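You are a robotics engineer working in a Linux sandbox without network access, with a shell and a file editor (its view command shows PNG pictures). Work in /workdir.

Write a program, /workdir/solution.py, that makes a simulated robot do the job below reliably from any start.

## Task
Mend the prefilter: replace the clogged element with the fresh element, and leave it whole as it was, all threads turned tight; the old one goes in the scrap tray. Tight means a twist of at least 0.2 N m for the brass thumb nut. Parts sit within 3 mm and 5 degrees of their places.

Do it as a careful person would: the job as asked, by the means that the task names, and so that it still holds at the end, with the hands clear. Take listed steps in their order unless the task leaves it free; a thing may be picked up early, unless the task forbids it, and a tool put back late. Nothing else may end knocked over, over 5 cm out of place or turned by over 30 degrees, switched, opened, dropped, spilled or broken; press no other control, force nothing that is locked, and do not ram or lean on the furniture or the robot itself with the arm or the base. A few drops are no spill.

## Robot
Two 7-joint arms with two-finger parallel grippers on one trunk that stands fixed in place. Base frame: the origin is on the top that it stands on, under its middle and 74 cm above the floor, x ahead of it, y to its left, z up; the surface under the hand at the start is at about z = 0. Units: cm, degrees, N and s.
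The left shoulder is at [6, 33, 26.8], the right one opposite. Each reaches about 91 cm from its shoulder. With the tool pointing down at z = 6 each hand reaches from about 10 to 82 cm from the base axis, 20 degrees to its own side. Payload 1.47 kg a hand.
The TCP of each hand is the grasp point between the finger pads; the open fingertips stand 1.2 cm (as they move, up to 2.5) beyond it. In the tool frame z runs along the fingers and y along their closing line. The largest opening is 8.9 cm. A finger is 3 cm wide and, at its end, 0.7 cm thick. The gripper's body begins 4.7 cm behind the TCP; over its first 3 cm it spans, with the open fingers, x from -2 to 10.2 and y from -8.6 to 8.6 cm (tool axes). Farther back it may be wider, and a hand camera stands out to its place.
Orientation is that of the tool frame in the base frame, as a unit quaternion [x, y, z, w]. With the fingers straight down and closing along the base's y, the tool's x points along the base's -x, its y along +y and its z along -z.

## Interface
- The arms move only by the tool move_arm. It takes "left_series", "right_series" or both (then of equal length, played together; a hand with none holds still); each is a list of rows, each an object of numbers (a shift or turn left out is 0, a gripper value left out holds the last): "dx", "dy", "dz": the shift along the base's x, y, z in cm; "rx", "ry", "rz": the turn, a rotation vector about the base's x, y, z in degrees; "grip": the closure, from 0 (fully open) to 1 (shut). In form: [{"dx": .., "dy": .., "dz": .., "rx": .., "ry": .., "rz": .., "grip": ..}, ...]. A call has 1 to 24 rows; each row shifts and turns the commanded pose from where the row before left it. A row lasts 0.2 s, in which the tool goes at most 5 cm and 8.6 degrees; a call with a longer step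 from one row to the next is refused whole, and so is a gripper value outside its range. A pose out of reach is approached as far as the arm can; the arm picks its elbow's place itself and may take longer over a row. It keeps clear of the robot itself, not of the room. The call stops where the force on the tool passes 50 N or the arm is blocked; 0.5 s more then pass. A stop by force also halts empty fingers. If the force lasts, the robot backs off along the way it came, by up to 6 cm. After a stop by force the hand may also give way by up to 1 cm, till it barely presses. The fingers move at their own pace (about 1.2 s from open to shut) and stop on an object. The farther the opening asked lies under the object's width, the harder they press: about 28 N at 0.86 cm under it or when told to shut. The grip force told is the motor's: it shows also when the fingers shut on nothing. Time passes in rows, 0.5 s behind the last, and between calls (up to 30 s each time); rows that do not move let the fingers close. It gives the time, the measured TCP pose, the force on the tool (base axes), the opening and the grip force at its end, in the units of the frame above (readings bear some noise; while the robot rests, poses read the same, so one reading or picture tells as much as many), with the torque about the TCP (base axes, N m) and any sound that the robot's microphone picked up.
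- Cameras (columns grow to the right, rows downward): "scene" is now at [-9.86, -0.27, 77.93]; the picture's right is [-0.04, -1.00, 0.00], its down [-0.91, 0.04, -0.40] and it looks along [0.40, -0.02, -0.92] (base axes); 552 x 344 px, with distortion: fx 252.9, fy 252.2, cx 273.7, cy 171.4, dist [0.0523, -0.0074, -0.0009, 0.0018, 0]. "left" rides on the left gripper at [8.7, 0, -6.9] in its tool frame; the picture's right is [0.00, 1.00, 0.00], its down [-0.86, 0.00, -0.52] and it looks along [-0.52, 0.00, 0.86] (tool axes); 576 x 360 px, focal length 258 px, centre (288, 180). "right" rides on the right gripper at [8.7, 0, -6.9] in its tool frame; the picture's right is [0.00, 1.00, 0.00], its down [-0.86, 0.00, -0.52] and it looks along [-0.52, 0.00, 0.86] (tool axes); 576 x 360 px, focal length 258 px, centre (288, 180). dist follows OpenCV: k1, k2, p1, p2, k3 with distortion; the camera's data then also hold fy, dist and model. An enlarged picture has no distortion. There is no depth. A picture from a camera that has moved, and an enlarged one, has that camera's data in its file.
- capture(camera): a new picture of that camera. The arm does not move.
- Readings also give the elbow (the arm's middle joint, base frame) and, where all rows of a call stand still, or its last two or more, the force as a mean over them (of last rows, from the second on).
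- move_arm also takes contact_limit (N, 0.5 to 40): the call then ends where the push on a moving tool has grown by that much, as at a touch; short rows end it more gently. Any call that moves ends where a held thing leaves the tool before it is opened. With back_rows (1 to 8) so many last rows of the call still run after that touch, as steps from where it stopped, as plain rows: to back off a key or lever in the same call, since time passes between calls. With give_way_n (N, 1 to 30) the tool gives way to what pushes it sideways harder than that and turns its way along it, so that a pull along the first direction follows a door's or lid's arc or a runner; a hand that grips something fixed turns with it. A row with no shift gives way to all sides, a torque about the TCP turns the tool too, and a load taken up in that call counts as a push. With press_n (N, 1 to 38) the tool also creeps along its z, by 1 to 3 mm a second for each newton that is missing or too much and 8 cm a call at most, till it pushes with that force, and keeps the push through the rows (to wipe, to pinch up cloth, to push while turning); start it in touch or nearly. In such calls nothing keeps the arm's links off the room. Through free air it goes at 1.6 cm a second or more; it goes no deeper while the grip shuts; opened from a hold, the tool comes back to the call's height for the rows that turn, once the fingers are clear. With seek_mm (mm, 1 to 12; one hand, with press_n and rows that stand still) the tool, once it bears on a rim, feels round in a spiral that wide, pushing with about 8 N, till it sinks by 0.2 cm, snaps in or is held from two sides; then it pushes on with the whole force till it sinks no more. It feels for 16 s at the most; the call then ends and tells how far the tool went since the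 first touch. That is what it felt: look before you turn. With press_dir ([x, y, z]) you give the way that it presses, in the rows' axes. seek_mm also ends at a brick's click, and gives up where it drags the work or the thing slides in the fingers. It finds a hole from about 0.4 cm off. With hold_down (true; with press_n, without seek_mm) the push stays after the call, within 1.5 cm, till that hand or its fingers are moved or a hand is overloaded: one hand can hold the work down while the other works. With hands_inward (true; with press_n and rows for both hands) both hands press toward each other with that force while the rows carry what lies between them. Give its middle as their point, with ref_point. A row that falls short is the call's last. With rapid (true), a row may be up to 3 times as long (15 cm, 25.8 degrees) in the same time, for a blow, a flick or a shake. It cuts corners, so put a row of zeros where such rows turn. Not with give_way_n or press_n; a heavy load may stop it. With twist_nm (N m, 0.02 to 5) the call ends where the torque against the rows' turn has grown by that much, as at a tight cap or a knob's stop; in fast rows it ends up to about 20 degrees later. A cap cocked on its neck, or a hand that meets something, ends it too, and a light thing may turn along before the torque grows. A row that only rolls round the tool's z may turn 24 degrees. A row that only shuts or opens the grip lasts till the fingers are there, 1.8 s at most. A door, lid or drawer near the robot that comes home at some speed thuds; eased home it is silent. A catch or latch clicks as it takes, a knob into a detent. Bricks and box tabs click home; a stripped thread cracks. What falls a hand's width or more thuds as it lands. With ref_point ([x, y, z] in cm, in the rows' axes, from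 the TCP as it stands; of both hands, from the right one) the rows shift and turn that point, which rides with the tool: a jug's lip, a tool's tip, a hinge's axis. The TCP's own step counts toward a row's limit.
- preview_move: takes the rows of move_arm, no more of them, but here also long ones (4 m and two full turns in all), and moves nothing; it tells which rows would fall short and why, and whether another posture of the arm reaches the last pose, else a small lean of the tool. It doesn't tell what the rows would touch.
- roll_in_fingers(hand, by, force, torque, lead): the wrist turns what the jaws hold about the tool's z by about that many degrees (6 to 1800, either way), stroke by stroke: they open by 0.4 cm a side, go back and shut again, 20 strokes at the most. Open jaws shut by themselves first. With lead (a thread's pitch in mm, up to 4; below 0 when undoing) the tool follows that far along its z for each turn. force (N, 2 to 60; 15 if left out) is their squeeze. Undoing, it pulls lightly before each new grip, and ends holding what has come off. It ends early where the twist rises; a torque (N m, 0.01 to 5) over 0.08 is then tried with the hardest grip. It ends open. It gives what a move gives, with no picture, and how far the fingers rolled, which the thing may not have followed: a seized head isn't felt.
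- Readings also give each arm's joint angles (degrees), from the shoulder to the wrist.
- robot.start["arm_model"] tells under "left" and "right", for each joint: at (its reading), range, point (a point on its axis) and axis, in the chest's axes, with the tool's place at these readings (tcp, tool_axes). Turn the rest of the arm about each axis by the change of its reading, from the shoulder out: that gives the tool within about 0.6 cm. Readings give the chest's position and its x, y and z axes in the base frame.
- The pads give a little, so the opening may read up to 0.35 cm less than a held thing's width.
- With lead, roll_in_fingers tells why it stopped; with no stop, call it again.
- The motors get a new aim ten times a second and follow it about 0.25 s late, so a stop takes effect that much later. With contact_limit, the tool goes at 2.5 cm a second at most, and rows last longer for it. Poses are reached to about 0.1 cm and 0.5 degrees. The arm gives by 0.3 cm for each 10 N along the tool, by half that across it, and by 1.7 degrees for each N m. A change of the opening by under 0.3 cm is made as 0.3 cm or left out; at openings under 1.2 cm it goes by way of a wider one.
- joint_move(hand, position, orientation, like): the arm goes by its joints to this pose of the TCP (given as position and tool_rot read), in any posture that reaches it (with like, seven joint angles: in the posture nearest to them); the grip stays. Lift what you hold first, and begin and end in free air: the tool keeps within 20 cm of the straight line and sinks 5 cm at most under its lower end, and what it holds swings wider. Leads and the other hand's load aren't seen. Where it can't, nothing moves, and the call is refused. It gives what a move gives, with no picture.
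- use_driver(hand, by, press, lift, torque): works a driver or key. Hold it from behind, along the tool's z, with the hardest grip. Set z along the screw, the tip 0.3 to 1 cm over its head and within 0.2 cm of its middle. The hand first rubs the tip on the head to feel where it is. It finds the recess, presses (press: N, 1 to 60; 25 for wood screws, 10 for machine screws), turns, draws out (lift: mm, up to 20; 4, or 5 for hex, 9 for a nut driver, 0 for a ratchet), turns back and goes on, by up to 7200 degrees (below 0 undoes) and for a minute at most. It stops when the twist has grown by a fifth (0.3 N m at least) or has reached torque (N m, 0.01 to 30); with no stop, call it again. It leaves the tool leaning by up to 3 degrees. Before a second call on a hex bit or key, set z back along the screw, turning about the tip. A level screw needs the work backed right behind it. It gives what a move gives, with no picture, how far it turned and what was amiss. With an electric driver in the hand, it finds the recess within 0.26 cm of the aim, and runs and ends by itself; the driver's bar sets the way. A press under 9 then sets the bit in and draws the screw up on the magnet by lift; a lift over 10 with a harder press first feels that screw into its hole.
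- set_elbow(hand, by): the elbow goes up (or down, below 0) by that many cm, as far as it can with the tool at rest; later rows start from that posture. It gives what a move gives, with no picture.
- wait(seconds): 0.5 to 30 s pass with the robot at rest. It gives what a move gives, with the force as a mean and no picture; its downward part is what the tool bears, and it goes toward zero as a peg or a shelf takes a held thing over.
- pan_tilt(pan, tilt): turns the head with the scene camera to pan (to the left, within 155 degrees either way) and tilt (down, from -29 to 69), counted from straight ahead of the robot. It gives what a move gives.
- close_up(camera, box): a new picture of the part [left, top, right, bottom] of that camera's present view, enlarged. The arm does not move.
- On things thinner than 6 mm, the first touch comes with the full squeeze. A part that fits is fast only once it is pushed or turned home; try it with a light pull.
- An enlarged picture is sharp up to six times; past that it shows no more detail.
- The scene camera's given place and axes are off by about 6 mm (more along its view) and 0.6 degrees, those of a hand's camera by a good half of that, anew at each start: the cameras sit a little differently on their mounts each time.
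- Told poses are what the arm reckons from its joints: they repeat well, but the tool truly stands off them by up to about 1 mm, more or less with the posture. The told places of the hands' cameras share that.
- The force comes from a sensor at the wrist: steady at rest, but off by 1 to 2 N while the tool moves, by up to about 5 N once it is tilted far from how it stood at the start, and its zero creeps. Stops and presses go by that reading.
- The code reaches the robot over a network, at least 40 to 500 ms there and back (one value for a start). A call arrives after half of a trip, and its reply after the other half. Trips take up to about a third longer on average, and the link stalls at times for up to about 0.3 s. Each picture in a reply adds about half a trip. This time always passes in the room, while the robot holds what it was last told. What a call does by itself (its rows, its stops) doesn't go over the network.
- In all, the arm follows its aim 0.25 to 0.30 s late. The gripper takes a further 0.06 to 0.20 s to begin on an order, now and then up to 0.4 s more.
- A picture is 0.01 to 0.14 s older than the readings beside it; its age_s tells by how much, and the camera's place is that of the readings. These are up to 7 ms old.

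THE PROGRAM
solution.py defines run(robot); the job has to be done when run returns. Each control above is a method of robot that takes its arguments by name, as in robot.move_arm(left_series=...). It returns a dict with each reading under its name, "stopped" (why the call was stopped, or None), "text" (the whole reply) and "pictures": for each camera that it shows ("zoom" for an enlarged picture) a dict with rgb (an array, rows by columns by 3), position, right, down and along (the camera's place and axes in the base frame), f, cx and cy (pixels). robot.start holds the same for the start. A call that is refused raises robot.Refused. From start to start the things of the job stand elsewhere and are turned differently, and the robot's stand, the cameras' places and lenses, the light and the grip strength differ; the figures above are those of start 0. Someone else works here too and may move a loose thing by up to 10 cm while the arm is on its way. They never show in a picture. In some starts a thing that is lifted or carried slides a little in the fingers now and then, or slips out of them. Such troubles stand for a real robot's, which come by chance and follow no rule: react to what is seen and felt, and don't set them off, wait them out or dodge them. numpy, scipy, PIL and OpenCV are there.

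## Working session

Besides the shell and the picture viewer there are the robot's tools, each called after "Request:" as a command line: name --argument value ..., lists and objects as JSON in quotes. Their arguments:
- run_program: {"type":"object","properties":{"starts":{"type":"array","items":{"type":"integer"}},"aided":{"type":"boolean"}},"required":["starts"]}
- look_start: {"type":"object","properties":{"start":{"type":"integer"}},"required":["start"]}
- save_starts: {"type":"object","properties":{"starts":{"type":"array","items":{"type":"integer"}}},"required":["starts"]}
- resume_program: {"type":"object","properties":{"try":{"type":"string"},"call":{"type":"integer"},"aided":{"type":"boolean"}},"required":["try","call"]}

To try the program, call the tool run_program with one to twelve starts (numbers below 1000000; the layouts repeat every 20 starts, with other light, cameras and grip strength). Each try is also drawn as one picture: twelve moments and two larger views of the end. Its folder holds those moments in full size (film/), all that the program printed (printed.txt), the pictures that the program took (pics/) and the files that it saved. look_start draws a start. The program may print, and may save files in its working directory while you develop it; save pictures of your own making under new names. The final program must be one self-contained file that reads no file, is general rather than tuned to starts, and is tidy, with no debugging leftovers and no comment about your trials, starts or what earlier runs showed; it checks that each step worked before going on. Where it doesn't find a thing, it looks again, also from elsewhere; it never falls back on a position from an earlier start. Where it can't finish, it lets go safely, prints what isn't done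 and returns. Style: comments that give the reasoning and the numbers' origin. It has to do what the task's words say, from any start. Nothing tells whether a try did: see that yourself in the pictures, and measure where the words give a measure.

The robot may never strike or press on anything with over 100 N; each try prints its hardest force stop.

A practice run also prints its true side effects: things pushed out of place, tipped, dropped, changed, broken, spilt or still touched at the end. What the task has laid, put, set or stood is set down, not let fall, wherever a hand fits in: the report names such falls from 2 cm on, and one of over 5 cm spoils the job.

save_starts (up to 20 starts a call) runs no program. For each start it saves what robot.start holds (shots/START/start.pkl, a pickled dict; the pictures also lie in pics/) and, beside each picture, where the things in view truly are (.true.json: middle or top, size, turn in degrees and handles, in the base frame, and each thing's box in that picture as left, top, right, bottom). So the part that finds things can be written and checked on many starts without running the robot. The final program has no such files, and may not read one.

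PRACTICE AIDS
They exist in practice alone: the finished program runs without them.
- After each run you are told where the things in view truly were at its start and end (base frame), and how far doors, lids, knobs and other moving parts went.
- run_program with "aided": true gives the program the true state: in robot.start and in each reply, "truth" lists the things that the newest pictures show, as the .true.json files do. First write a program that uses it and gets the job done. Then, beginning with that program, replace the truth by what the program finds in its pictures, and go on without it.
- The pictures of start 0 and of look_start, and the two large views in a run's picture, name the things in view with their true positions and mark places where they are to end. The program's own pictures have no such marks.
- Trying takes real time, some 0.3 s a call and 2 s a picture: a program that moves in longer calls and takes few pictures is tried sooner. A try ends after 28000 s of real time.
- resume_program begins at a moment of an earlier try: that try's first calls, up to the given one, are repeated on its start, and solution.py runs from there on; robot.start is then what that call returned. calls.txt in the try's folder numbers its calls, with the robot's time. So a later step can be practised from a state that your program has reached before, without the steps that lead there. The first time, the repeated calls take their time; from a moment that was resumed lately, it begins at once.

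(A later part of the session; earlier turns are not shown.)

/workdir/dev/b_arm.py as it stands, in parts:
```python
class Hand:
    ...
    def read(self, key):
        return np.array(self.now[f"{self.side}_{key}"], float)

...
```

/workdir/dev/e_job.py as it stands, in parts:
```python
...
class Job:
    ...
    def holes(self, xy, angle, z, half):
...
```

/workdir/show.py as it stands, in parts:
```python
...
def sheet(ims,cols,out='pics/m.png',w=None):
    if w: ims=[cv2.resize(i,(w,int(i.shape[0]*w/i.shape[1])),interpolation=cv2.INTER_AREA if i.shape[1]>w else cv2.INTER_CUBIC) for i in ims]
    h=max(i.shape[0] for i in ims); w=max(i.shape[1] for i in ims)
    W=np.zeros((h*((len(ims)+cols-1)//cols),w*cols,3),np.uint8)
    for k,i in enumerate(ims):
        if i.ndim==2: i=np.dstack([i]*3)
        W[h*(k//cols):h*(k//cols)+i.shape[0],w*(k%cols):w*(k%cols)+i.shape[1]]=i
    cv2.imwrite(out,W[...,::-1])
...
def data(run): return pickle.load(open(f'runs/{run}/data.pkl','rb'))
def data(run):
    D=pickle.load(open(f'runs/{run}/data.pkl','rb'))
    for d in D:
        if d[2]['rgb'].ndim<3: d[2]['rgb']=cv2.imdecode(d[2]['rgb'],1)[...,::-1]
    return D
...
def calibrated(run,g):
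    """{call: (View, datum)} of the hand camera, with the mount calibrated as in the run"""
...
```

View /workdir/pics/m.png

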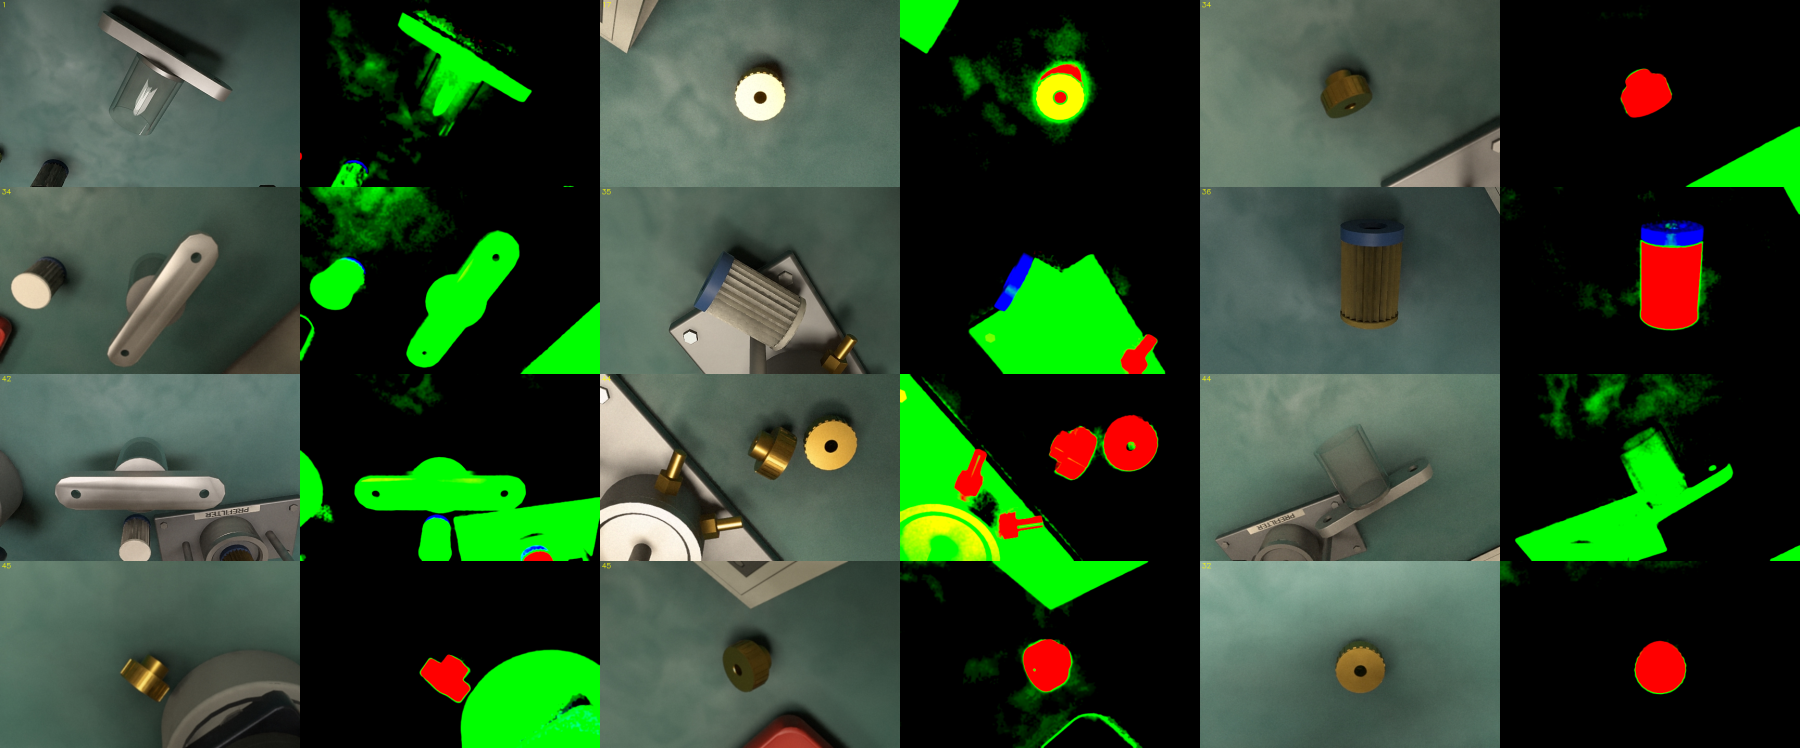

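```bash
cd /workdir && rm dev/e[1-4].py dev/lib*.py dev/probe.py dev/pose.py && cat > dev/a_head.py <<'E'
"""Replace the prefilter's clogged element with the fresh one.

The right hand does the work; the left arm is swung out of its way. Both thumb nuts come off, then the
cover, then the clogged element, which goes into the scrap tray; the fresh element, the cover and the
nuts go on in the opposite order. Every place is measured with the cameras. A part that was moved or has
slipped away is searched for, stood up again if it fell over, and the step is repeated.

Units are cm, degrees, N and N m, in the base frame. The hand's attitude is given as `phi`, the bearing of
its camera side (the fingers close across it), and `lean`, its turn about the closing line (camera side up).
"""
import copy
import itertools
import math
from typing import NamedTuple

import cv2
import numpy as np
from scipy.optimize import least_squares
from scipy.spatial.transform import Rotation

# ---------------------------------------------------------------- the robot's and the parts' dimensions

OPEN = 8.88                 # the opening that the open fingers read
FINGER_TIP = 2.45           # how far nearly shut fingertips stand beyond the TCP
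FINGER_HALF_WIDTH = 1.5
SHOULDER = {"left": np.array([6.0, 33.0]), "right": np.array([6.0, -33.0])}
WRIST_RANGE = 105.0         # rolled farther from outward than this, the arm starts to swing its elbow
STROKE = 161.0              # one swing of the wrist on a nut: seven rows of 23 degrees (24 are allowed)

STUD_SPAN = 9.6
STUD_TOP = 12.8
PITCH = 0.1
HOLE_RADIUS = 0.34          # between that of the nut's bore and that of the cover's holes
SOCKET_FLOOR = 4.0          # the element and the cover's bowl both stand on it
BAR_TOP = 11.4              # the top of the fitted cover, where the nuts sit
NUT_TOP = 13.2
CRUISE = 17.3               # at this height of the TCP the fingertips pass 1.6 cm over the nuts
TRAY_HALF = np.array([6.5, 5.0])
TRAY_RIM = 2.2
TRAY_FLOOR = 0.4


class Trouble(Exception):
    """A step did not go as planned, and can be tried again."""


class Stuck(Exception):
    """The job cannot go on."""


def wrap(angle):
    return (angle + 180.0) % 360.0 - 180.0


def unit(angle):
    return np.array([math.cos(math.radians(angle)), math.sin(math.radians(angle))])


def bearing(vector):
    return math.degrees(math.atan2(vector[1], vector[0]))


def apart(a, b):
    return math.hypot(a[0] - b[0], a[1] - b[1])


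def at(xy, z):
    return np.array([xy[0], xy[1], z], float)


def frame(pose):
    """The axes of a thing whose pose is (x, y, z of its middle, bearing of its tilt, tilt, roll)."""
    return Rotation.from_euler("zyz", pose[:2:-1], degrees=True).as_matrix()


class Part(NamedTuple):
    """A round piece of a thing between two heights on its axis; `half_length` draws it out along y."""
    radius: float
    low: float
    high: float
    colour: str
    soft: bool = False
    half_length: float = 0.0

    def rim(self, z, step):
        """Rows of point and tangent round the piece at the height z."""
        turn = np.linspace(0, 2 * np.pi, 2 * max(4, round(np.pi * self.radius / step)), endpoint=False) + 0.01
        x, y = np.cos(turn), np.sin(turn)
        rows = [np.c_[self.radius * x, self.radius * y + self.half_length * np.sign(y), z + 0 * x, -y, x, 0 * x]]
        rows += [[(side * self.radius, along, z, 0, 1, 0)] for side in (-1, 1)
                 for along in np.arange(step / 2 - self.half_length, self.half_length, step)]
        return np.vstack(rows)

    def holds(self, points):
        across = np.hypot(points[..., 0], np.maximum(abs(points[..., 1]) - self.half_length, 0))
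        return (across < self.radius - 0.03) & (points[..., 2] > self.low - 1e-3) & (points[..., 2] < self.high + 1e-3)


class Kind:
    """A kind of loose thing: its shape, how it can come to rest, and where it is gripped."""

    def __init__(self, parts, holes, rests, perches, above, waist, step):
        self.parts = parts
        self.rests = rests          # tilt: the height of its middle when it rests so
        self.perches = perches      # levels on the filter on which it can land
        self.above = above          # the TCP's height over its top in the grip from above
        self.waist = waist          # where on its axis it is gripped when it has fallen over
        self.step = step            # the spacing of the points on its edges
        self.head, self.body = parts[-1], max(parts, key=lambda p: p.high - p.low)
        self.height, self.round = self.head.high, not self.head.half_length
        self.size = max(math.hypot(p.radius + p.half_length, self.height / 2) for p in parts)
        rims = {(p.radius, z): p.rim(z, step) for p in parts for z in (p.low, p.high)}
        bores = [Part(HOLE_RADIUS, z, z, "").rim(z, step) + [0, y, 0, 0, 0, 0] for y, z in holes]
        self.rims = np.vstack([*rims.values(), *bores])
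        self.hulls = {p: np.vstack([p.rim(p.low, step), p.rim(p.high, step)])[:, :3] for p in parts}

    def placed(self, points, pose):
        return (np.asarray(points) - [0, 0, self.height / 2]) @ frame(pose).T + pose[:3]

    def contours(self, pose, eye):
        """Points on the edges that can be seen from `eye`, and the points 1 mm farther along them."""
        eye = (eye - pose[:3]) @ frame(pose) + [0, 0, self.height / 2]
        rows, away = [self.rims], math.hypot(eye[0], eye[1])
        for part, side in itertools.product(self.parts, (-1, 1)):
            if away > part.radius and not part.half_length:
                flank = part.radius * unit(bearing(eye) + side * math.degrees(math.acos(part.radius / away)))
                rows += [[(*flank, z, 0, 0, 1)] for z in np.arange(part.low + 0.15, part.high, self.step)]
        rows = np.vstack(rows)
        rays = eye - rows[:, :3]
        rays /= np.linalg.norm(rays, axis=1, keepdims=True)
        probes = rows[:, None, :3] + rays[:, None] * np.geomspace(0.12, 7.0, 12)[:, None]
        rows = rows[~np.any([p.holds(probes).any(1) for p in self.parts if p.colour != "clear"], 0)]
        return self.placed(rows[:, :3], pose), self.placed(rows[:, :3] + 0.1 * rows[:, 3:], pose)


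def element(colour):
    """A pleated cylinder with a blue foot ring. The pads take its upper 2.7 cm, well over the socket."""
    parts = [Part(1.6, 0.0, 0.6, "blue"), Part(1.6, 0.6, 4.6, colour, True), Part(1.58, 4.6, 5.0, colour, True)]
    return Kind(parts, [], {0: 2.5, 90: 1.6, 180: 2.5}, [SOCKET_FLOOR], above=-0.3, waist=2.8, step=0.45)


FRESH, CLOGGED = element("pale"), element("yellow")
# A knurled disc on a neck; it also rests at 50 degrees, on the edges of both. Gripped 0.95 cm over its
# top, the fingertips cover the disc and stay 0.3 cm over what the neck stands on.
NUT = Kind([Part(0.7, 0.0, 0.7, "yellow"), Part(1.29, 0.7, 1.8, "yellow")], [(0, 0.0), (0, 1.8)],
           {0: 0.9, 50: 1.1, 90: 1.3, 180: 0.9}, [BAR_TOP - 1.0], above=0.95, waist=1.25, step=0.3)
# A clear bowl under a flange and a bar with two holes. Gripped by the bar, the fingertips end at the flange;
# gripped low on the bowl, the fingers stay clear of the bar.
COVER = Kind([Part(2.4, 0.0, 6.0, "clear", True), Part(2.4, 6.0, 6.3, "pale"), Part(1.4, 6.3, 7.4, "pale", False, 5.0)],
             [(y, z) for y in (-STUD_SPAN / 2, STUD_SPAN / 2) for z in (6.3, 7.4)],
             {0: 3.7, 90: 2.4, 180: 3.7}, [SOCKET_FLOOR, SOCKET_FLOOR + 2.5], above=1.3, waist=2.4, step=0.7)


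E
cat > dev/c_see.py <<'E'
# ---------------------------------------------------------------- seeing

class View:
    """One picture with the camera that took it."""

    def __init__(self, picture):
        self.rgb = np.asarray(picture["rgb"], np.float32)
        self.origin = np.array(picture["position"], float)
        self.axes = np.array([picture[k] for k in ("right", "down", "along")], float)
        self.focus = np.array([picture["f"], picture.get("fy") or picture["f"]])
        self.centre = np.array([picture["cx"], picture["cy"]])
        self.dist = picture.get("dist")
        # The green table is the reference for all colours, which takes the camera's cast out.
        green, blue = tints(self.rgb[::4, ::4])
        table = green > 0.1
        self.table_tints = (np.median(green[table]), np.median(blue[table])) if table.mean() > 0.1 else (0.22, -0.11)

    def placed(self, origin, axes):
        view = copy.copy(self)
        view.origin, view.axes = origin, axes
        return view

    def pixels(self, points):
        local = (np.asarray(points, float) - self.origin) @ self.axes.T
        depth = np.maximum(local[..., 2], 1e-3)
        x, y = local[..., 0] / depth, local[..., 1] / depth
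        if self.dist is not None:
            k1, k2, p1, p2, k3 = self.dist
            r2 = np.minimum(x * x + y * y, 3.0)
            gain = 1 + r2 * (k1 + r2 * (k2 + r2 * k3))
            x, y = (x * gain + 2 * p1 * x * y + p2 * (r2 + 2 * x * x),
                    y * gain + 2 * p2 * x * y + p1 * (r2 + 2 * y * y))
        return np.stack([x, y], -1) * self.focus + self.centre

    def shows(self, points, margin=0):
        uv = self.pixels(points)
        return ((uv >= margin) & (uv <= np.array(self.rgb.shape[1::-1]) - 1 - margin)).all(-1)

    def colours(self, points):
        uv = self.pixels(points).astype(np.float32)
        return cv2.remap(self.rgb, uv[..., 0], uv[..., 1], cv2.INTER_LINEAR, borderMode=cv2.BORDER_REPLICATE)

    def plan(self, xy, z, half, cell):
        """A square grid of points at the height z, and the colours seen there."""
        steps = np.arange(-half, half + cell / 2, cell)
        x, y = np.meshgrid(xy[0] + steps, xy[1] + steps, indexing="ij")
        points = np.stack([x, y, np.full_like(x, z)], -1)
        return points, self.colours(points)

    def cast(self, points, z):
        """Where the lines of sight through these points meet the level z."""
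        ray = np.asarray(points, float) - self.origin
        return (self.origin + ray * (z - self.origin[2]) / ray[..., 2:])[..., :2]


def circle(xy, z, radii, count):
    """Points on concentric level circles, as an array of angles by radii by 3."""
    turn = np.linspace(0, 2 * np.pi, count, endpoint=False)[:, None]
    radii = np.atleast_1d(radii)[None]
    x, y = xy[0] + radii * np.cos(turn), xy[1] + radii * np.sin(turn)
    return np.stack([x, y, np.full_like(x, z)], -1)


def tints(colours):
    """Green over red and blue over green, as logarithms: they hardly change with the light."""
    log = np.log(np.asarray(colours) + 8.0)
    return log[..., 1] - log[..., 0], log[..., 2] - log[..., 1]


def colour_maps(colours, table_tints):
    """How surely each cell has each of the parts' colours, from 0 to 1.

    Against the table's tints, white and bare metal lie near (-0.25, 0), brass and the clogged element near
    (-0.45, -0.7), the blue ring near (0.1, 0.5) and the red tray near (-1.1, 0); the limits lie between them.
    """
    def beyond(value, blur):
        return np.clip(0.5 + value / blur, 0, 1).astype(np.float32)

    green, blue = (tint - table for tint, table in zip(tints(colours), table_tints))
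    glare = beyond(colours[..., :2].min(-1) - 235, 20)  # a highlight washes out any colour
    return {"yellow": np.maximum(beyond(-0.25 - blue, 0.15) * beyond(green + 0.9, 0.2), glare),
            "pale": np.maximum(beyond(-0.12 - green, 0.1) * beyond(green + 0.6, 0.2) * beyond(blue + 0.3, 0.15), glare),
            "blue": beyond(blue - 0.2, 0.15)}


class Plan:
    """A picture redrawn as seen from above at one height, to match edges and colours on."""

    def __init__(self, view, xy, z, half, cell):
        self.view, self.z, self.cell, self.facings = view, z, cell, {}
        self.points, colours = view.plan(xy, z, half, cell)
        seen = view.shows(self.points)
        gx, gy = np.gradient(cv2.GaussianBlur(np.log(colours + 20.0), (0, 0), 0.9), axis=(0, 1))
        self.moments = np.dstack([(a * b).sum(-1) * seen for a, b in ((gx, gx), (gy, gy), (gx, gy))])
        self.maps = {name: share * seen for name, share in colour_maps(colours, view.table_tints).items()}

    def cells(self, xy):
        """Plan points as (column, row), the order in which OpenCV takes them."""
        return ((xy - self.points[0, 0, :2]) / self.cell)[..., ::-1].astype(np.float32)

    @staticmethod
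    def clarity(moments, normal):
        """How clear an edge with this normal is: one half at a change of 4 % a cell, none if 34 degrees askew."""
        xx, yy, cross = np.moveaxis(moments, -1, 0)
        c, s = np.float32(np.cos(np.radians(normal))), np.float32(np.sin(np.radians(normal)))
        across = xx * c * c + yy * s * s + 2 * cross * c * s
        edge = np.maximum(np.sqrt(np.maximum(across, 0)) - 1.5 * np.sqrt(np.maximum(xx + yy - across, 0)), 0)
        return edge / (edge + 0.04)

    def votes(self, points, normals, weights, reach):
        """The weighted clarity of an outline for each shift of up to `reach` cells."""
        size = 2 * reach + 1
        votes = np.zeros((size, size), np.float32)
        for cell, normal, weight in zip(self.cells(points).tolist(), normals, weights):
            normal = 5 * round(normal / 5) % 180
            if normal not in self.facings:
                self.facings[normal] = self.clarity(self.moments, normal)
            votes += np.float32(weight) * cv2.getRectSubPix(self.facings[normal], (size, size), cell)
        return votes

    def outline(self, kind, pose):
        """A thing's edges as points, normals and weights. Ten dummy points favour poses that explain more."""
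        here, ahead = (self.view.cast(p, self.z) for p in kind.contours(pose, self.view.origin))
        lengths = 10 * np.linalg.norm(ahead - here, axis=1)
        return here, np.degrees(np.arctan2(*(ahead - here).T[::-1])) + 90, lengths / (lengths.sum() + 10)

    def stencils(self, kind, pose):
        """Weights for each colour's map: for it inside the thing's silhouette, against it in a band around."""
        labels = np.zeros(self.points.shape[:2], np.uint8)
        hulls = [(kind.placed(hull, pose), k + 1) for k, hull in enumerate(kind.hulls.values())]
        for hull, label in sorted(hulls, key=lambda h: -np.linalg.norm(h[0].mean(0) - self.view.origin)):
            corners = np.int32(8 * self.cells(self.view.cast(hull, self.z)))
            cv2.fillConvexPoly(labels, cv2.convexHull(corners), label, shift=3)
        band = (cv2.dilate(labels, cv2.getStructuringElement(cv2.MORPH_ELLIPSE, (7, 7))) > 0) & (labels == 0)
        stencils = {}
        for k, part in enumerate(kind.parts):
            if part.colour != "clear":  # the thin ring counts threefold: only it tells an element's ends apart
                stencils[part.colour] = stencils.get(part.colour, 0) + (labels == k + 1) * (1 + 2.0 * (part.colour == "blue"))
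        area = max(sum(s.sum() for s in stencils.values()), 1)
        return {colour: np.float32(s / area - 0.5 * band / max(band.sum(), 1)) for colour, s in stencils.items()}

    def score(self, kind, pose):
        """How well a thing in this pose explains the picture, from 0 to 1: half by edges, half by colours."""
        points, normals, weights = self.outline(kind, pose)
        moments = cv2.remap(self.moments, self.cells(points)[None], None, cv2.INTER_LINEAR)[0]
        fill = sum((self.maps[colour] * s).sum() for colour, s in self.stencils(kind, pose).items())
        return float(self.clarity(moments, normals) @ weights + fill) / 2

    def sweep(self, kind, pose, half):
        """The best score of this pose when shifted by up to `half`, and the pose so shifted."""
        n = round(half / self.cell)
        votes = self.votes(*self.outline(kind, pose), n)
        for colour, stencil in self.stencils(kind, pose).items():
            votes += cv2.matchTemplate(self.maps[colour], stencil[n:-n, n:-n], cv2.TM_CCORR)
        best = np.unravel_index(votes.argmax(), votes.shape)
        return float(votes[best]) / 2, pose + np.r_[(np.array(best) - n) * self.cell, 0, 0, 0, 0]


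def guess_poses(view, kind, xy, half, floor):
    """Scored poses of a thing that rests on this level within `half` of xy, the best first."""
    # The outline changes with the direction of view, so it is drawn anew for tiles some 25 degrees wide.
    count = math.ceil(half / (0.22 * (view.origin[2] - floor)))
    tile, found = half / count, []
    for shift, (tilt, z) in itertools.product(itertools.product(range(1 - count, count, 2), repeat=2), kind.rests.items()):
        middle = np.asarray(xy)[:2] + tile * np.array(shift)
        plan = Plan(view, middle, floor + z, tile + 1.4 * kind.size, kind.step / 3)
        if plan.maps[kind.head.colour].sum() * plan.cell ** 2 < 2.0:  # less than half a nut's face
            continue
        turns = 360 if tilt % 180 else 1 if kind.round else 180
        tried = [plan.sweep(kind, np.array([*middle, floor + z, angle, tilt, 0.0]), tile)
                 for angle in np.arange(0, turns, min(15, 35 / kind.size))]  # the far end moves 0.6 cm a step
        kept = []
        for score, pose in sorted(tried, key=lambda t: -t[0]):
            if all(apart(pose, other) > 1.5 or abs(wrap(pose[3] - other[3])) > 40 for _, other in kept):
                kept.append((score, pose))
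        found += kept[:3]
    return sorted(found, key=lambda f: -f[0])


def refine_pose(views, kind, pose):
    """Fit a guess from the first view to all views; they also tell its height. Gives score and pose."""
    plans = [Plan(view, pose, pose[2], 3.0 + 1.4 * kind.size, kind.step / 3) for view in views]
    rest = pose[4]

    def score(p):  # a thing is more likely to rest as it does on a flat top
        return np.mean([plan.score(kind, p) for plan in plans]) - 0.001 * abs(p[4] - rest)

    sight = np.r_[(views[0].origin - pose[:3]) / (views[0].origin[2] - pose[2]), 0, 0, 0]
    pose = max((pose + rise * sight for rise in np.arange(-0.25, 2.6, 0.25)), key=score)
    best, turn = score(pose), math.degrees(1 / kind.size)
    moves = [sight, *np.diag([1, 1, 1, turn, turn, turn])[:6 if rest == 90 and not kind.round else 5]]
    for step in (0.3, 0.15, 0.07):
        for _ in range(6):
            before = best
            for move, sign in itertools.product(moves, (step, -step)):
                trial = score(pose + sign * move)
                if trial > best + 1e-4:
                    best, pose = trial, pose + sign * move
            if best == before:
                break
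    return best, pose


class Disc(NamedTuple):
    xy: np.ndarray
    score: float
    yellow: bool


def fit_disc(view, xy, z, radius):
    """Refine a disc on its rim; gives its middle, its radius and the share of the rim that agrees."""
    xy, size = np.array(xy, float), radius
    for window in (0.18, 0.08):
        points = circle(xy, z, size * (1 + np.linspace(-window, window, 41)), 90)
        colours = cv2.GaussianBlur(view.colours(points), (0, 0), sigmaX=0.2 / window, sigmaY=0.6)
        slope = np.linalg.norm(np.gradient(colours, axis=1), axis=-1)
        # The innermost strong edge on each spoke is the face's rim; those farther out belong to the flank.
        crest = (slope[:, 1:-1] >= slope[:, :-2]) & (slope[:, 1:-1] > slope[:, 2:])
        crest &= slope[:, 1:-1] > 0.45 * slope.max(1, keepdims=True)
        index = crest.argmax(1) + 1
        good = crest.any(1) & (slope[np.arange(90), index] > 6 * window)
        if good.sum() < 20:
            return xy, size, 0.0
        rim = points[np.arange(90), index, :2][good]
        fit = least_squares(lambda p: np.linalg.norm(rim - p[:2], axis=1) - p[2], [*xy, size],
                            loss="cauchy", f_scale=0.015 * radius)
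        xy, size = fit.x[:2], fit.x[2]
    return xy, size, float((abs(fit.fun) < 0.035 * radius).sum() / 90)


def find_discs(view, xy, half, z, radius, share=0.62, tolerance=0.12):
    """Level discs of this radius and height within `half` of xy, of whose rim `share` is seen; clearest first."""
    xy, cell = np.asarray(xy)[:2], radius / 10
    reach, normals = round(half / cell), range(0, 360, 10)
    plan = Plan(view, xy, z, (reach + 13) * cell, cell)
    votes = plan.votes(np.array([xy + radius * unit(a) for a in normals]), normals, [1 / 36] * 36, reach)
    peaks = np.argwhere((votes > share) & (votes >= cv2.dilate(votes, np.ones((7, 7)))))
    discs = []
    for peak in sorted(peaks, key=lambda p: -votes[tuple(p)])[:8]:
        middle, size, seen = fit_disc(view, xy + (peak - reach) * cell, z, radius)
        face = np.median(view.colours(circle(middle, z, [0.5 * size, 0.7 * size], 24)).reshape(-1, 3), 0)
        if seen >= 0.8 * share and abs(size / radius - 1) < tolerance and all(apart(middle, d.xy) > radius for d in discs):
            discs.append(Disc(middle, float(votes[tuple(peak)]) * seen, bool(tints(face)[1] < -0.35)))
    return sorted(discs, key=lambda d: -d.score)


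def find_tray(view, xy, half):
    """Middle and bearing of the red patch, if it has the whole tray's size."""
    points, colours = view.plan(xy, TRAY_RIM - 0.2, half, 0.2)
    green, blue = tints(cv2.GaussianBlur(colours, (0, 0), 1.0))
    red = ((green < -0.5) & (blue > -0.4) & view.shows(points)).astype(np.uint8)
    count, labels = cv2.connectedComponents(red)
    for label in range(1, count):
        middle, size, angle = cv2.minAreaRect(points[labels == label][:, :2].astype(np.float32))
        if np.allclose(sorted(size, reverse=True), 2 * TRAY_HALF, atol=1.5):
            return np.array(middle), angle + 90 * (size[1] > size[0])
    return None


class Eyes:
    """The head camera and the working hand's camera, with their mounting errors taken out."""

    def __init__(self, robot, hand):
        self.robot, self.hand = robot, hand
        self.lens = View(robot.start["pictures"][hand.side])
        back = hand.rot.inv()
        self.seat = back.apply(self.lens.origin - hand.pos), back.apply(self.lens.axes)
        self.mount, self.head_shift = np.zeros(6), np.zeros(3)

    def camera_pose(self, pos, rot, mount=None):
        """The hand camera's place and axes; `mount` is its shift and turn from the seat it is told to have."""
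        mount = self.mount if mount is None else mount
        return (pos + rot.apply(self.seat[0] + mount[:3]),
                (rot * Rotation.from_rotvec(mount[3:], degrees=True)).apply(self.seat[1]))

    def picture(self, camera, wide, point, reach):
        """A picture of `reach` cm round a point, enlarged by no more than the six times that stay sharp."""
        height, width = wide.rgb.shape[:2]
        half = max(wide.focus[1] * reach / max((point - wide.origin) @ wide.axes[2], 1.0), height / 11.5)
        if half >= height / 2:
            return View(self.robot.capture(camera=camera)["pictures"][camera])
        half = np.array([half * width / height, half])
        middle = np.clip(wide.pixels(point), half, [width, height] - half)
        box = [int(round(v)) for v in (*(middle - half), *(middle + half))]
        return View(self.robot.close_up(camera=camera, box=box)["pictures"]["zoom"])

    def look(self, point=(0, 0, 0), reach=math.inf):
        pose = self.camera_pose(self.hand.pos, self.hand.rot)
        return self.picture(self.hand.side, self.lens.placed(*pose), point, reach).placed(*pose)

    def overview(self, point=None, reach=None):
        view = View(self.robot.capture(camera="scene")["pictures"]["scene"])
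        if point is not None:
            view = self.picture("scene", view, point, reach)
        return view.placed(view.origin + self.head_shift, view.axes)

    def calibrate(self, sightings, studs):
        """Fit the mount and both studs to sightings of the nuts; gives the studs and the median miss.

        A mounting error turns with the wrist and the studs do not, so sightings at different rolls part them.
        """
        def misses(p):
            for index, pos, rot, ray in sightings:
                origin, axes = self.camera_pose(pos, rot, p[4:])
                line = ray @ axes
                yield (origin + line * (NUT_TOP - origin[2]) / line[2])[:2] - p[2 * index:2 * index + 2]

        def misfit(p):  # the mount is off by some 0.4 cm and degrees; arcsinh softens a bad sighting
            return np.concatenate([p[4:] / 0.4, *(3 * np.arcsinh(miss / 0.06) for miss in misses(p))])

        fit = least_squares(misfit, np.r_[studs[0], studs[1], self.mount]).x
        self.mount = fit[4:]
        return [fit[:2], fit[2:4]], float(np.median([np.linalg.norm(miss) for miss in misses(fit)]))


E
cat > t6.py <<'E'
from show import *
import time
g={}
for f in 'a_head c_see'.split(): exec(open(f'dev/{f}.py').read(),g)
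globals().update({k:v for k,v in g.items() if not k.startswith('__')}); np.set_printoptions(suppress=True,precision=2,linewidth=200)
ims=[]
for s in (1,17,32,34,35,36,42,44,45):
    D=calibrated(f'022_start{s}',g)
    L=open(f'runs/022_start{s}/log.txt').read().split('\n')
    groups=[]
    for l in L:
        if 'DROPPED' in l: groups.append([])
        if ' VIEW ' in l: groups[-1].append((int(l.split()[0])+1,l.split('VIEW ')[1]))
    for gr in groups:
        if not gr: continue
        name=gr[0][1]; shape={'nut':NUT,'cov':COVER,'fre':FRESH,'clo':CLOGGED}[name[:3]]
        views=[D[c][0] for c,_ in gr]; d=D[gr[0][0]][1]
        t=min([t for t in d[5] if name.split()[0] in t['name']],key=lambda t:apart(t['centre'],d[3]))
        t0=time.time(); G=guess_poses(views[0],shape,np.array(d[3][:2]),2 if 'nut' in name else 3,0); t1=time.time()
        R=sorted([(*refine_pose(views,shape,p),sc,p[4]) for sc,p in G[:6]],key=lambda r:-r[0])
        print(s,name,t['centre'],t['tilt'],f'{t1-t0:.1f} {time.time()-t1:.1f}s', R[0][1].round(1),' '.join(f"{r[3]:.0f}>{r[1][4]:.0f}/{r[1][3]:.0f}:{r[2]:.2f}>{r[0]:.2f}" for r in R[:4]))
        for v in views:
            im=np.uint8(v.rgb).copy()
            for u in v.pixels(shape.contours(R[0][1],v.origin)[0]): cv2.circle(im,tuple(int(x) for x in u),2,(255,0,255),-1)
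            ims.append(label(im,s))
sheet(ims,6,w=320)
E
python3 t6.py
```

```text
1 cover [42.8, -11.4, 2.4] 90 0.3 0.7s [ 42.7 -11.3   2.8 314.8  92.3   0. ] 90>92/315:0.65>0.59 0>0/134:0.30>0.41 180>185/105:0.42>0.38 180>180/57:0.45>0.34
17 nut 2 [37.9, -4.9, 0.9] 0 0.1 0.6s [37.9 -4.9  0.9 32.8  2.9  0. ] 0>3/33:0.79>0.82 50>15/328:0.68>0.76 50>12/308:0.69>0.76 180>185/8:0.69>0.72
32 nut 1 [31.4, 29.6, 0.9] 0 0.1 0.6s [31.5 29.5  0.9  8.4  0.   0. ] 0>0/8:0.80>0.83 50>23/20:0.69>0.76 50>26/345:0.70>0.74 180>183/11:0.70>0.73
34 nut 2 [35.1, 22.4, 1.1] 50 0.1 0.5s [ 35.1  22.5   1.2 225.   50.    0. ] 50>50/225:0.74>0.74 0>0/0:0.64>0.68 50>28/349:0.64>0.66 50>50/80:0.63>0.66
34 cover [42.1, -9.6, 3.7] 0 0.3 0.8s [ 41.9  -9.5   3.7 136.1  -2.3   0. ] 0>-2/136:0.77>0.80 180>185/136:0.54>0.64 90>89/136:0.57>0.60 90>88/133:0.55>0.57
35 fresh element [29.0, 11.1, 2.5] 88 0.1 0.5s [ 29.1  11.    2.5 251.9  87.1   0. ] 90>87/252:0.50>0.58 0>0/6:0.46>0.41 90>90/71:0.36>0.40 90>90/305:0.36>0.27
36 cover [25.4, 33.8, 2.4] 90 0.3 0.5s [25.2 33.7  0.9 93.5 92.3 -5.8] 90>92/94:0.58>0.66 180>178/104:0.49>0.48 180>180/130:0.41>0.45 180>168/159:0.33>0.42
36 clogged element [39.4, 11.1, 1.6] 89 0.1 0.6s [ 39.3  11.    1.3 182.9  87.1   0. ] 90>87/183:0.64>0.73 90>90/3:0.52>0.53 0>0/6:0.51>0.41 90>76/271:0.31>0.30
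42 cover [13.2, 12.0, 3.7] 0 0.3 0.9s [ 13.2  12.2   3.7 126.7  -2.3   0. ] 0>-2/127:0.74>0.76 90>93/128:0.54>0.59 90>88/305:0.53>0.57 180>180/132:0.56>0.54
44 nut 2 [31.9, 4.1, 1.3] 90 0.1 0.5s [ 32.    4.1   1.3 249.2  87.5   0. ] 90>87/249:0.61>0.65 0>0/16:0.55>0.58 50>50/127:0.56>0.56 50>50/0:0.56>0.56
44 cover [29.7, 22.1, 2.4] 90 0.3 0.8s [ 29.6  22.    2.2 321.9  89.4  -8.8] 90>89/322:0.65>0.61 90>93/312:0.56>0.55 90>92/332:0.48>0.49 180>178/140:0.44>0.39
45 nut 2 [-1.9, 6.8, 1.3] 72 0.1 0.3s [ -1.7   6.8   1.4 195.   79.1   0. ] 90>79/195:0.56>0.61 90>85/285:0.52>0.54 50>50/308:0.52>0.54 50>50/177:0.54>0.53
45 nut 1 [35.2, -2.4, 1.1] 50 0.1 0.5s [ 35.3  -2.4   1.2 105.   50.    0. ] 50>50/105:0.74>0.77 0>3/5:0.71>0.74 50>34/345:0.68>0.71 50>31/263:0.67>0.69
```

```bash
cd /workdir && cat > t8.py <<'E'
from show import *
import time
g={}
for f in 'a_head c_see'.split(): exec(open(f'dev/{f}.py').read(),g)
globals().update({k:v for k,v in g.items() if not k.startswith('__')}); np.set_printoptions(suppress=True,precision=1,linewidth=200)
K={'bra':NUT,'fil':COVER,'fre':FRESH,'clo':CLOGGED}
def report(v,truth,xy,half,kinds):
    for k in kinds:
        t0=time.time(); G=guess_poses(v,K[k],xy,half,0); T=[t for t in truth if t['name'][:3]==k and apart(t['centre'],xy)<half*1.3]
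        hit=[max([s for s,p in G if apart(p,t['centre'])<2.5],default=0) for t in T]
        junk=[(s,p) for s,p in G if all(apart(p,t['centre'])>(7 if k=='fil' else 2.5) for t in truth if 'centre' in t and t['name'][:3] in K)][:2]
        oth=[s for s,p in G if all(apart(p,t['centre'])>(7 if k=='fil' else 2.5) for t in T)][:1]
        print(f"   {k} {time.time()-t0:.1f}s",' '.join(f"t{t['tilt']}:{h:.2f}" for t,h in zip(T,hit)),'| junk',' '.join(f"{s:.2f}{p[:2]}" for s,p in junk),'| other',' '.join(f'{s:.2f}' for s in oth))
for s in (1,34,45):
    D=data(f'022_start{s}'); print(s,D[-1][1]); report(View(D[-1][2]),D[-2][5],np.array([26,8]),30,K)
for s in (1,34,35,36,44,45):
    D=calibrated(f'022_start{s}',g)
    for l in open(f'runs/022_start{s}/log.txt'):
        if 'DROPPED' in l and int(l.split()[0]) in D:
            v,d=D[int(l.split()[0])]; n=l.split('DROPPED ')[1][:3]; print(s,end='')
            report(v,d[5],np.array(d[3][:2]),15,[{'nut':'bra','cov':'fil'}.get(n,n)])
E
python3 t8.py
```

```text
1 scenezoom
   bra 1.9s t0:0.75 t0:0.62 | junk 0.42[ 9.2 27.6] 0.39[ 8.7 28. ] | other 0.42
   fil 2.0s t90:0.00 | junk 0.59[18.7 12. ] 0.58[16.4 37.9] | other 0.59
   fre 0.8s t90:0.68 | junk 0.42[18.5  5.6] 0.42[22.5  3. ] | other 0.42
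   clo 0.8s t0:0.67 | junk 0.25[-2.2 32.1] 0.25[-1.9 31.9] | other 0.37
34 scenezoom
   bra 1.6s t50:0.77 t90:0.56 | junk 0.56[37.4 -0. ] 0.55[37.3 -0.6] | other 0.56
   fil 2.2s t0:0.69 | junk 0.59[20.3 13.4] 0.56[49.2  0.5] | other 0.59
   fre 0.8s t89:0.72 | junk 0.42[22.7  4.2] 0.42[24.2  4.4] | other 0.42
   clo 0.8s t0:0.62 | junk 0.32[33.  20.8] 0.23[24.   4.4] | other 0.54
45 scenezoom
   bra 1.6s t72:0.00 t50:0.73 | junk 0.55[30.3 33.3] 0.53[30.6 32.7] | other 0.55
   fil 2.1s t90:0.00 | junk 0.57[43.6 -7. ] 0.56[41.5 -7.9] | other 0.57
   fre 0.8s t89:0.60 | junk 0.42[-0.7 33.6] 0.39[52.1  9.3] | other 0.42
   clo 0.6s t0:0.54 | junk 0.24[31.  32.9] 0.22[26.  10.8] | other 0.44
1   fil 3.6s t90:0.65 | junk 0.49[ 51.7 -16.1] 0.46[22.6  3.7] | other 0.49
34   bra 0.4s t50:0.65 | junk 0.41[29.1  8.3] 0.38[29.4  8.4] | other 0.41
34   fil 3.5s t0:0.79 | junk 0.55[ 44.8 -23.2] 0.55[ 53.4 -14.4] | other 0.55
35   bra 0.7s t0:0.75 | junk 0.47[26.5 25.9] 0.46[24.8 24. ] | other 0.47
35   fre 0.6s t88:0.40 | junk 0.40[18.1  2.8] 0.40[ 2.3 -1. ] | other 0.40
36   fil 3.6s t90:0.52 | junk 0.56[18.7 12.4] 0.52[21.8 10.3] | other 0.56
36   clo 0.5s t89:0.65 | junk 0.29[47.   0.4] 0.24[25.9  7. ] | other 0.29
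44   bra 0.9s t0:0.76 t90:0.57 | junk 0.51[30.4 -9.4] 0.51[23.5  9.9] | other 0.51
44   fil 3.5s t90:0.63 | junk 0.60[22.  15.4] 0.50[24.1 12.6] | other 0.60
45   bra 0.3s t72:0.13 t0:0.00 | junk 0.20[2.  0.9] 0.17[ 1.5 -4.7] | other 0.20
45   bra 0.8s t50:0.73 | junk 0.45[44.  -3.8] 0.44[43.9 -4. ] | other 0.50
```

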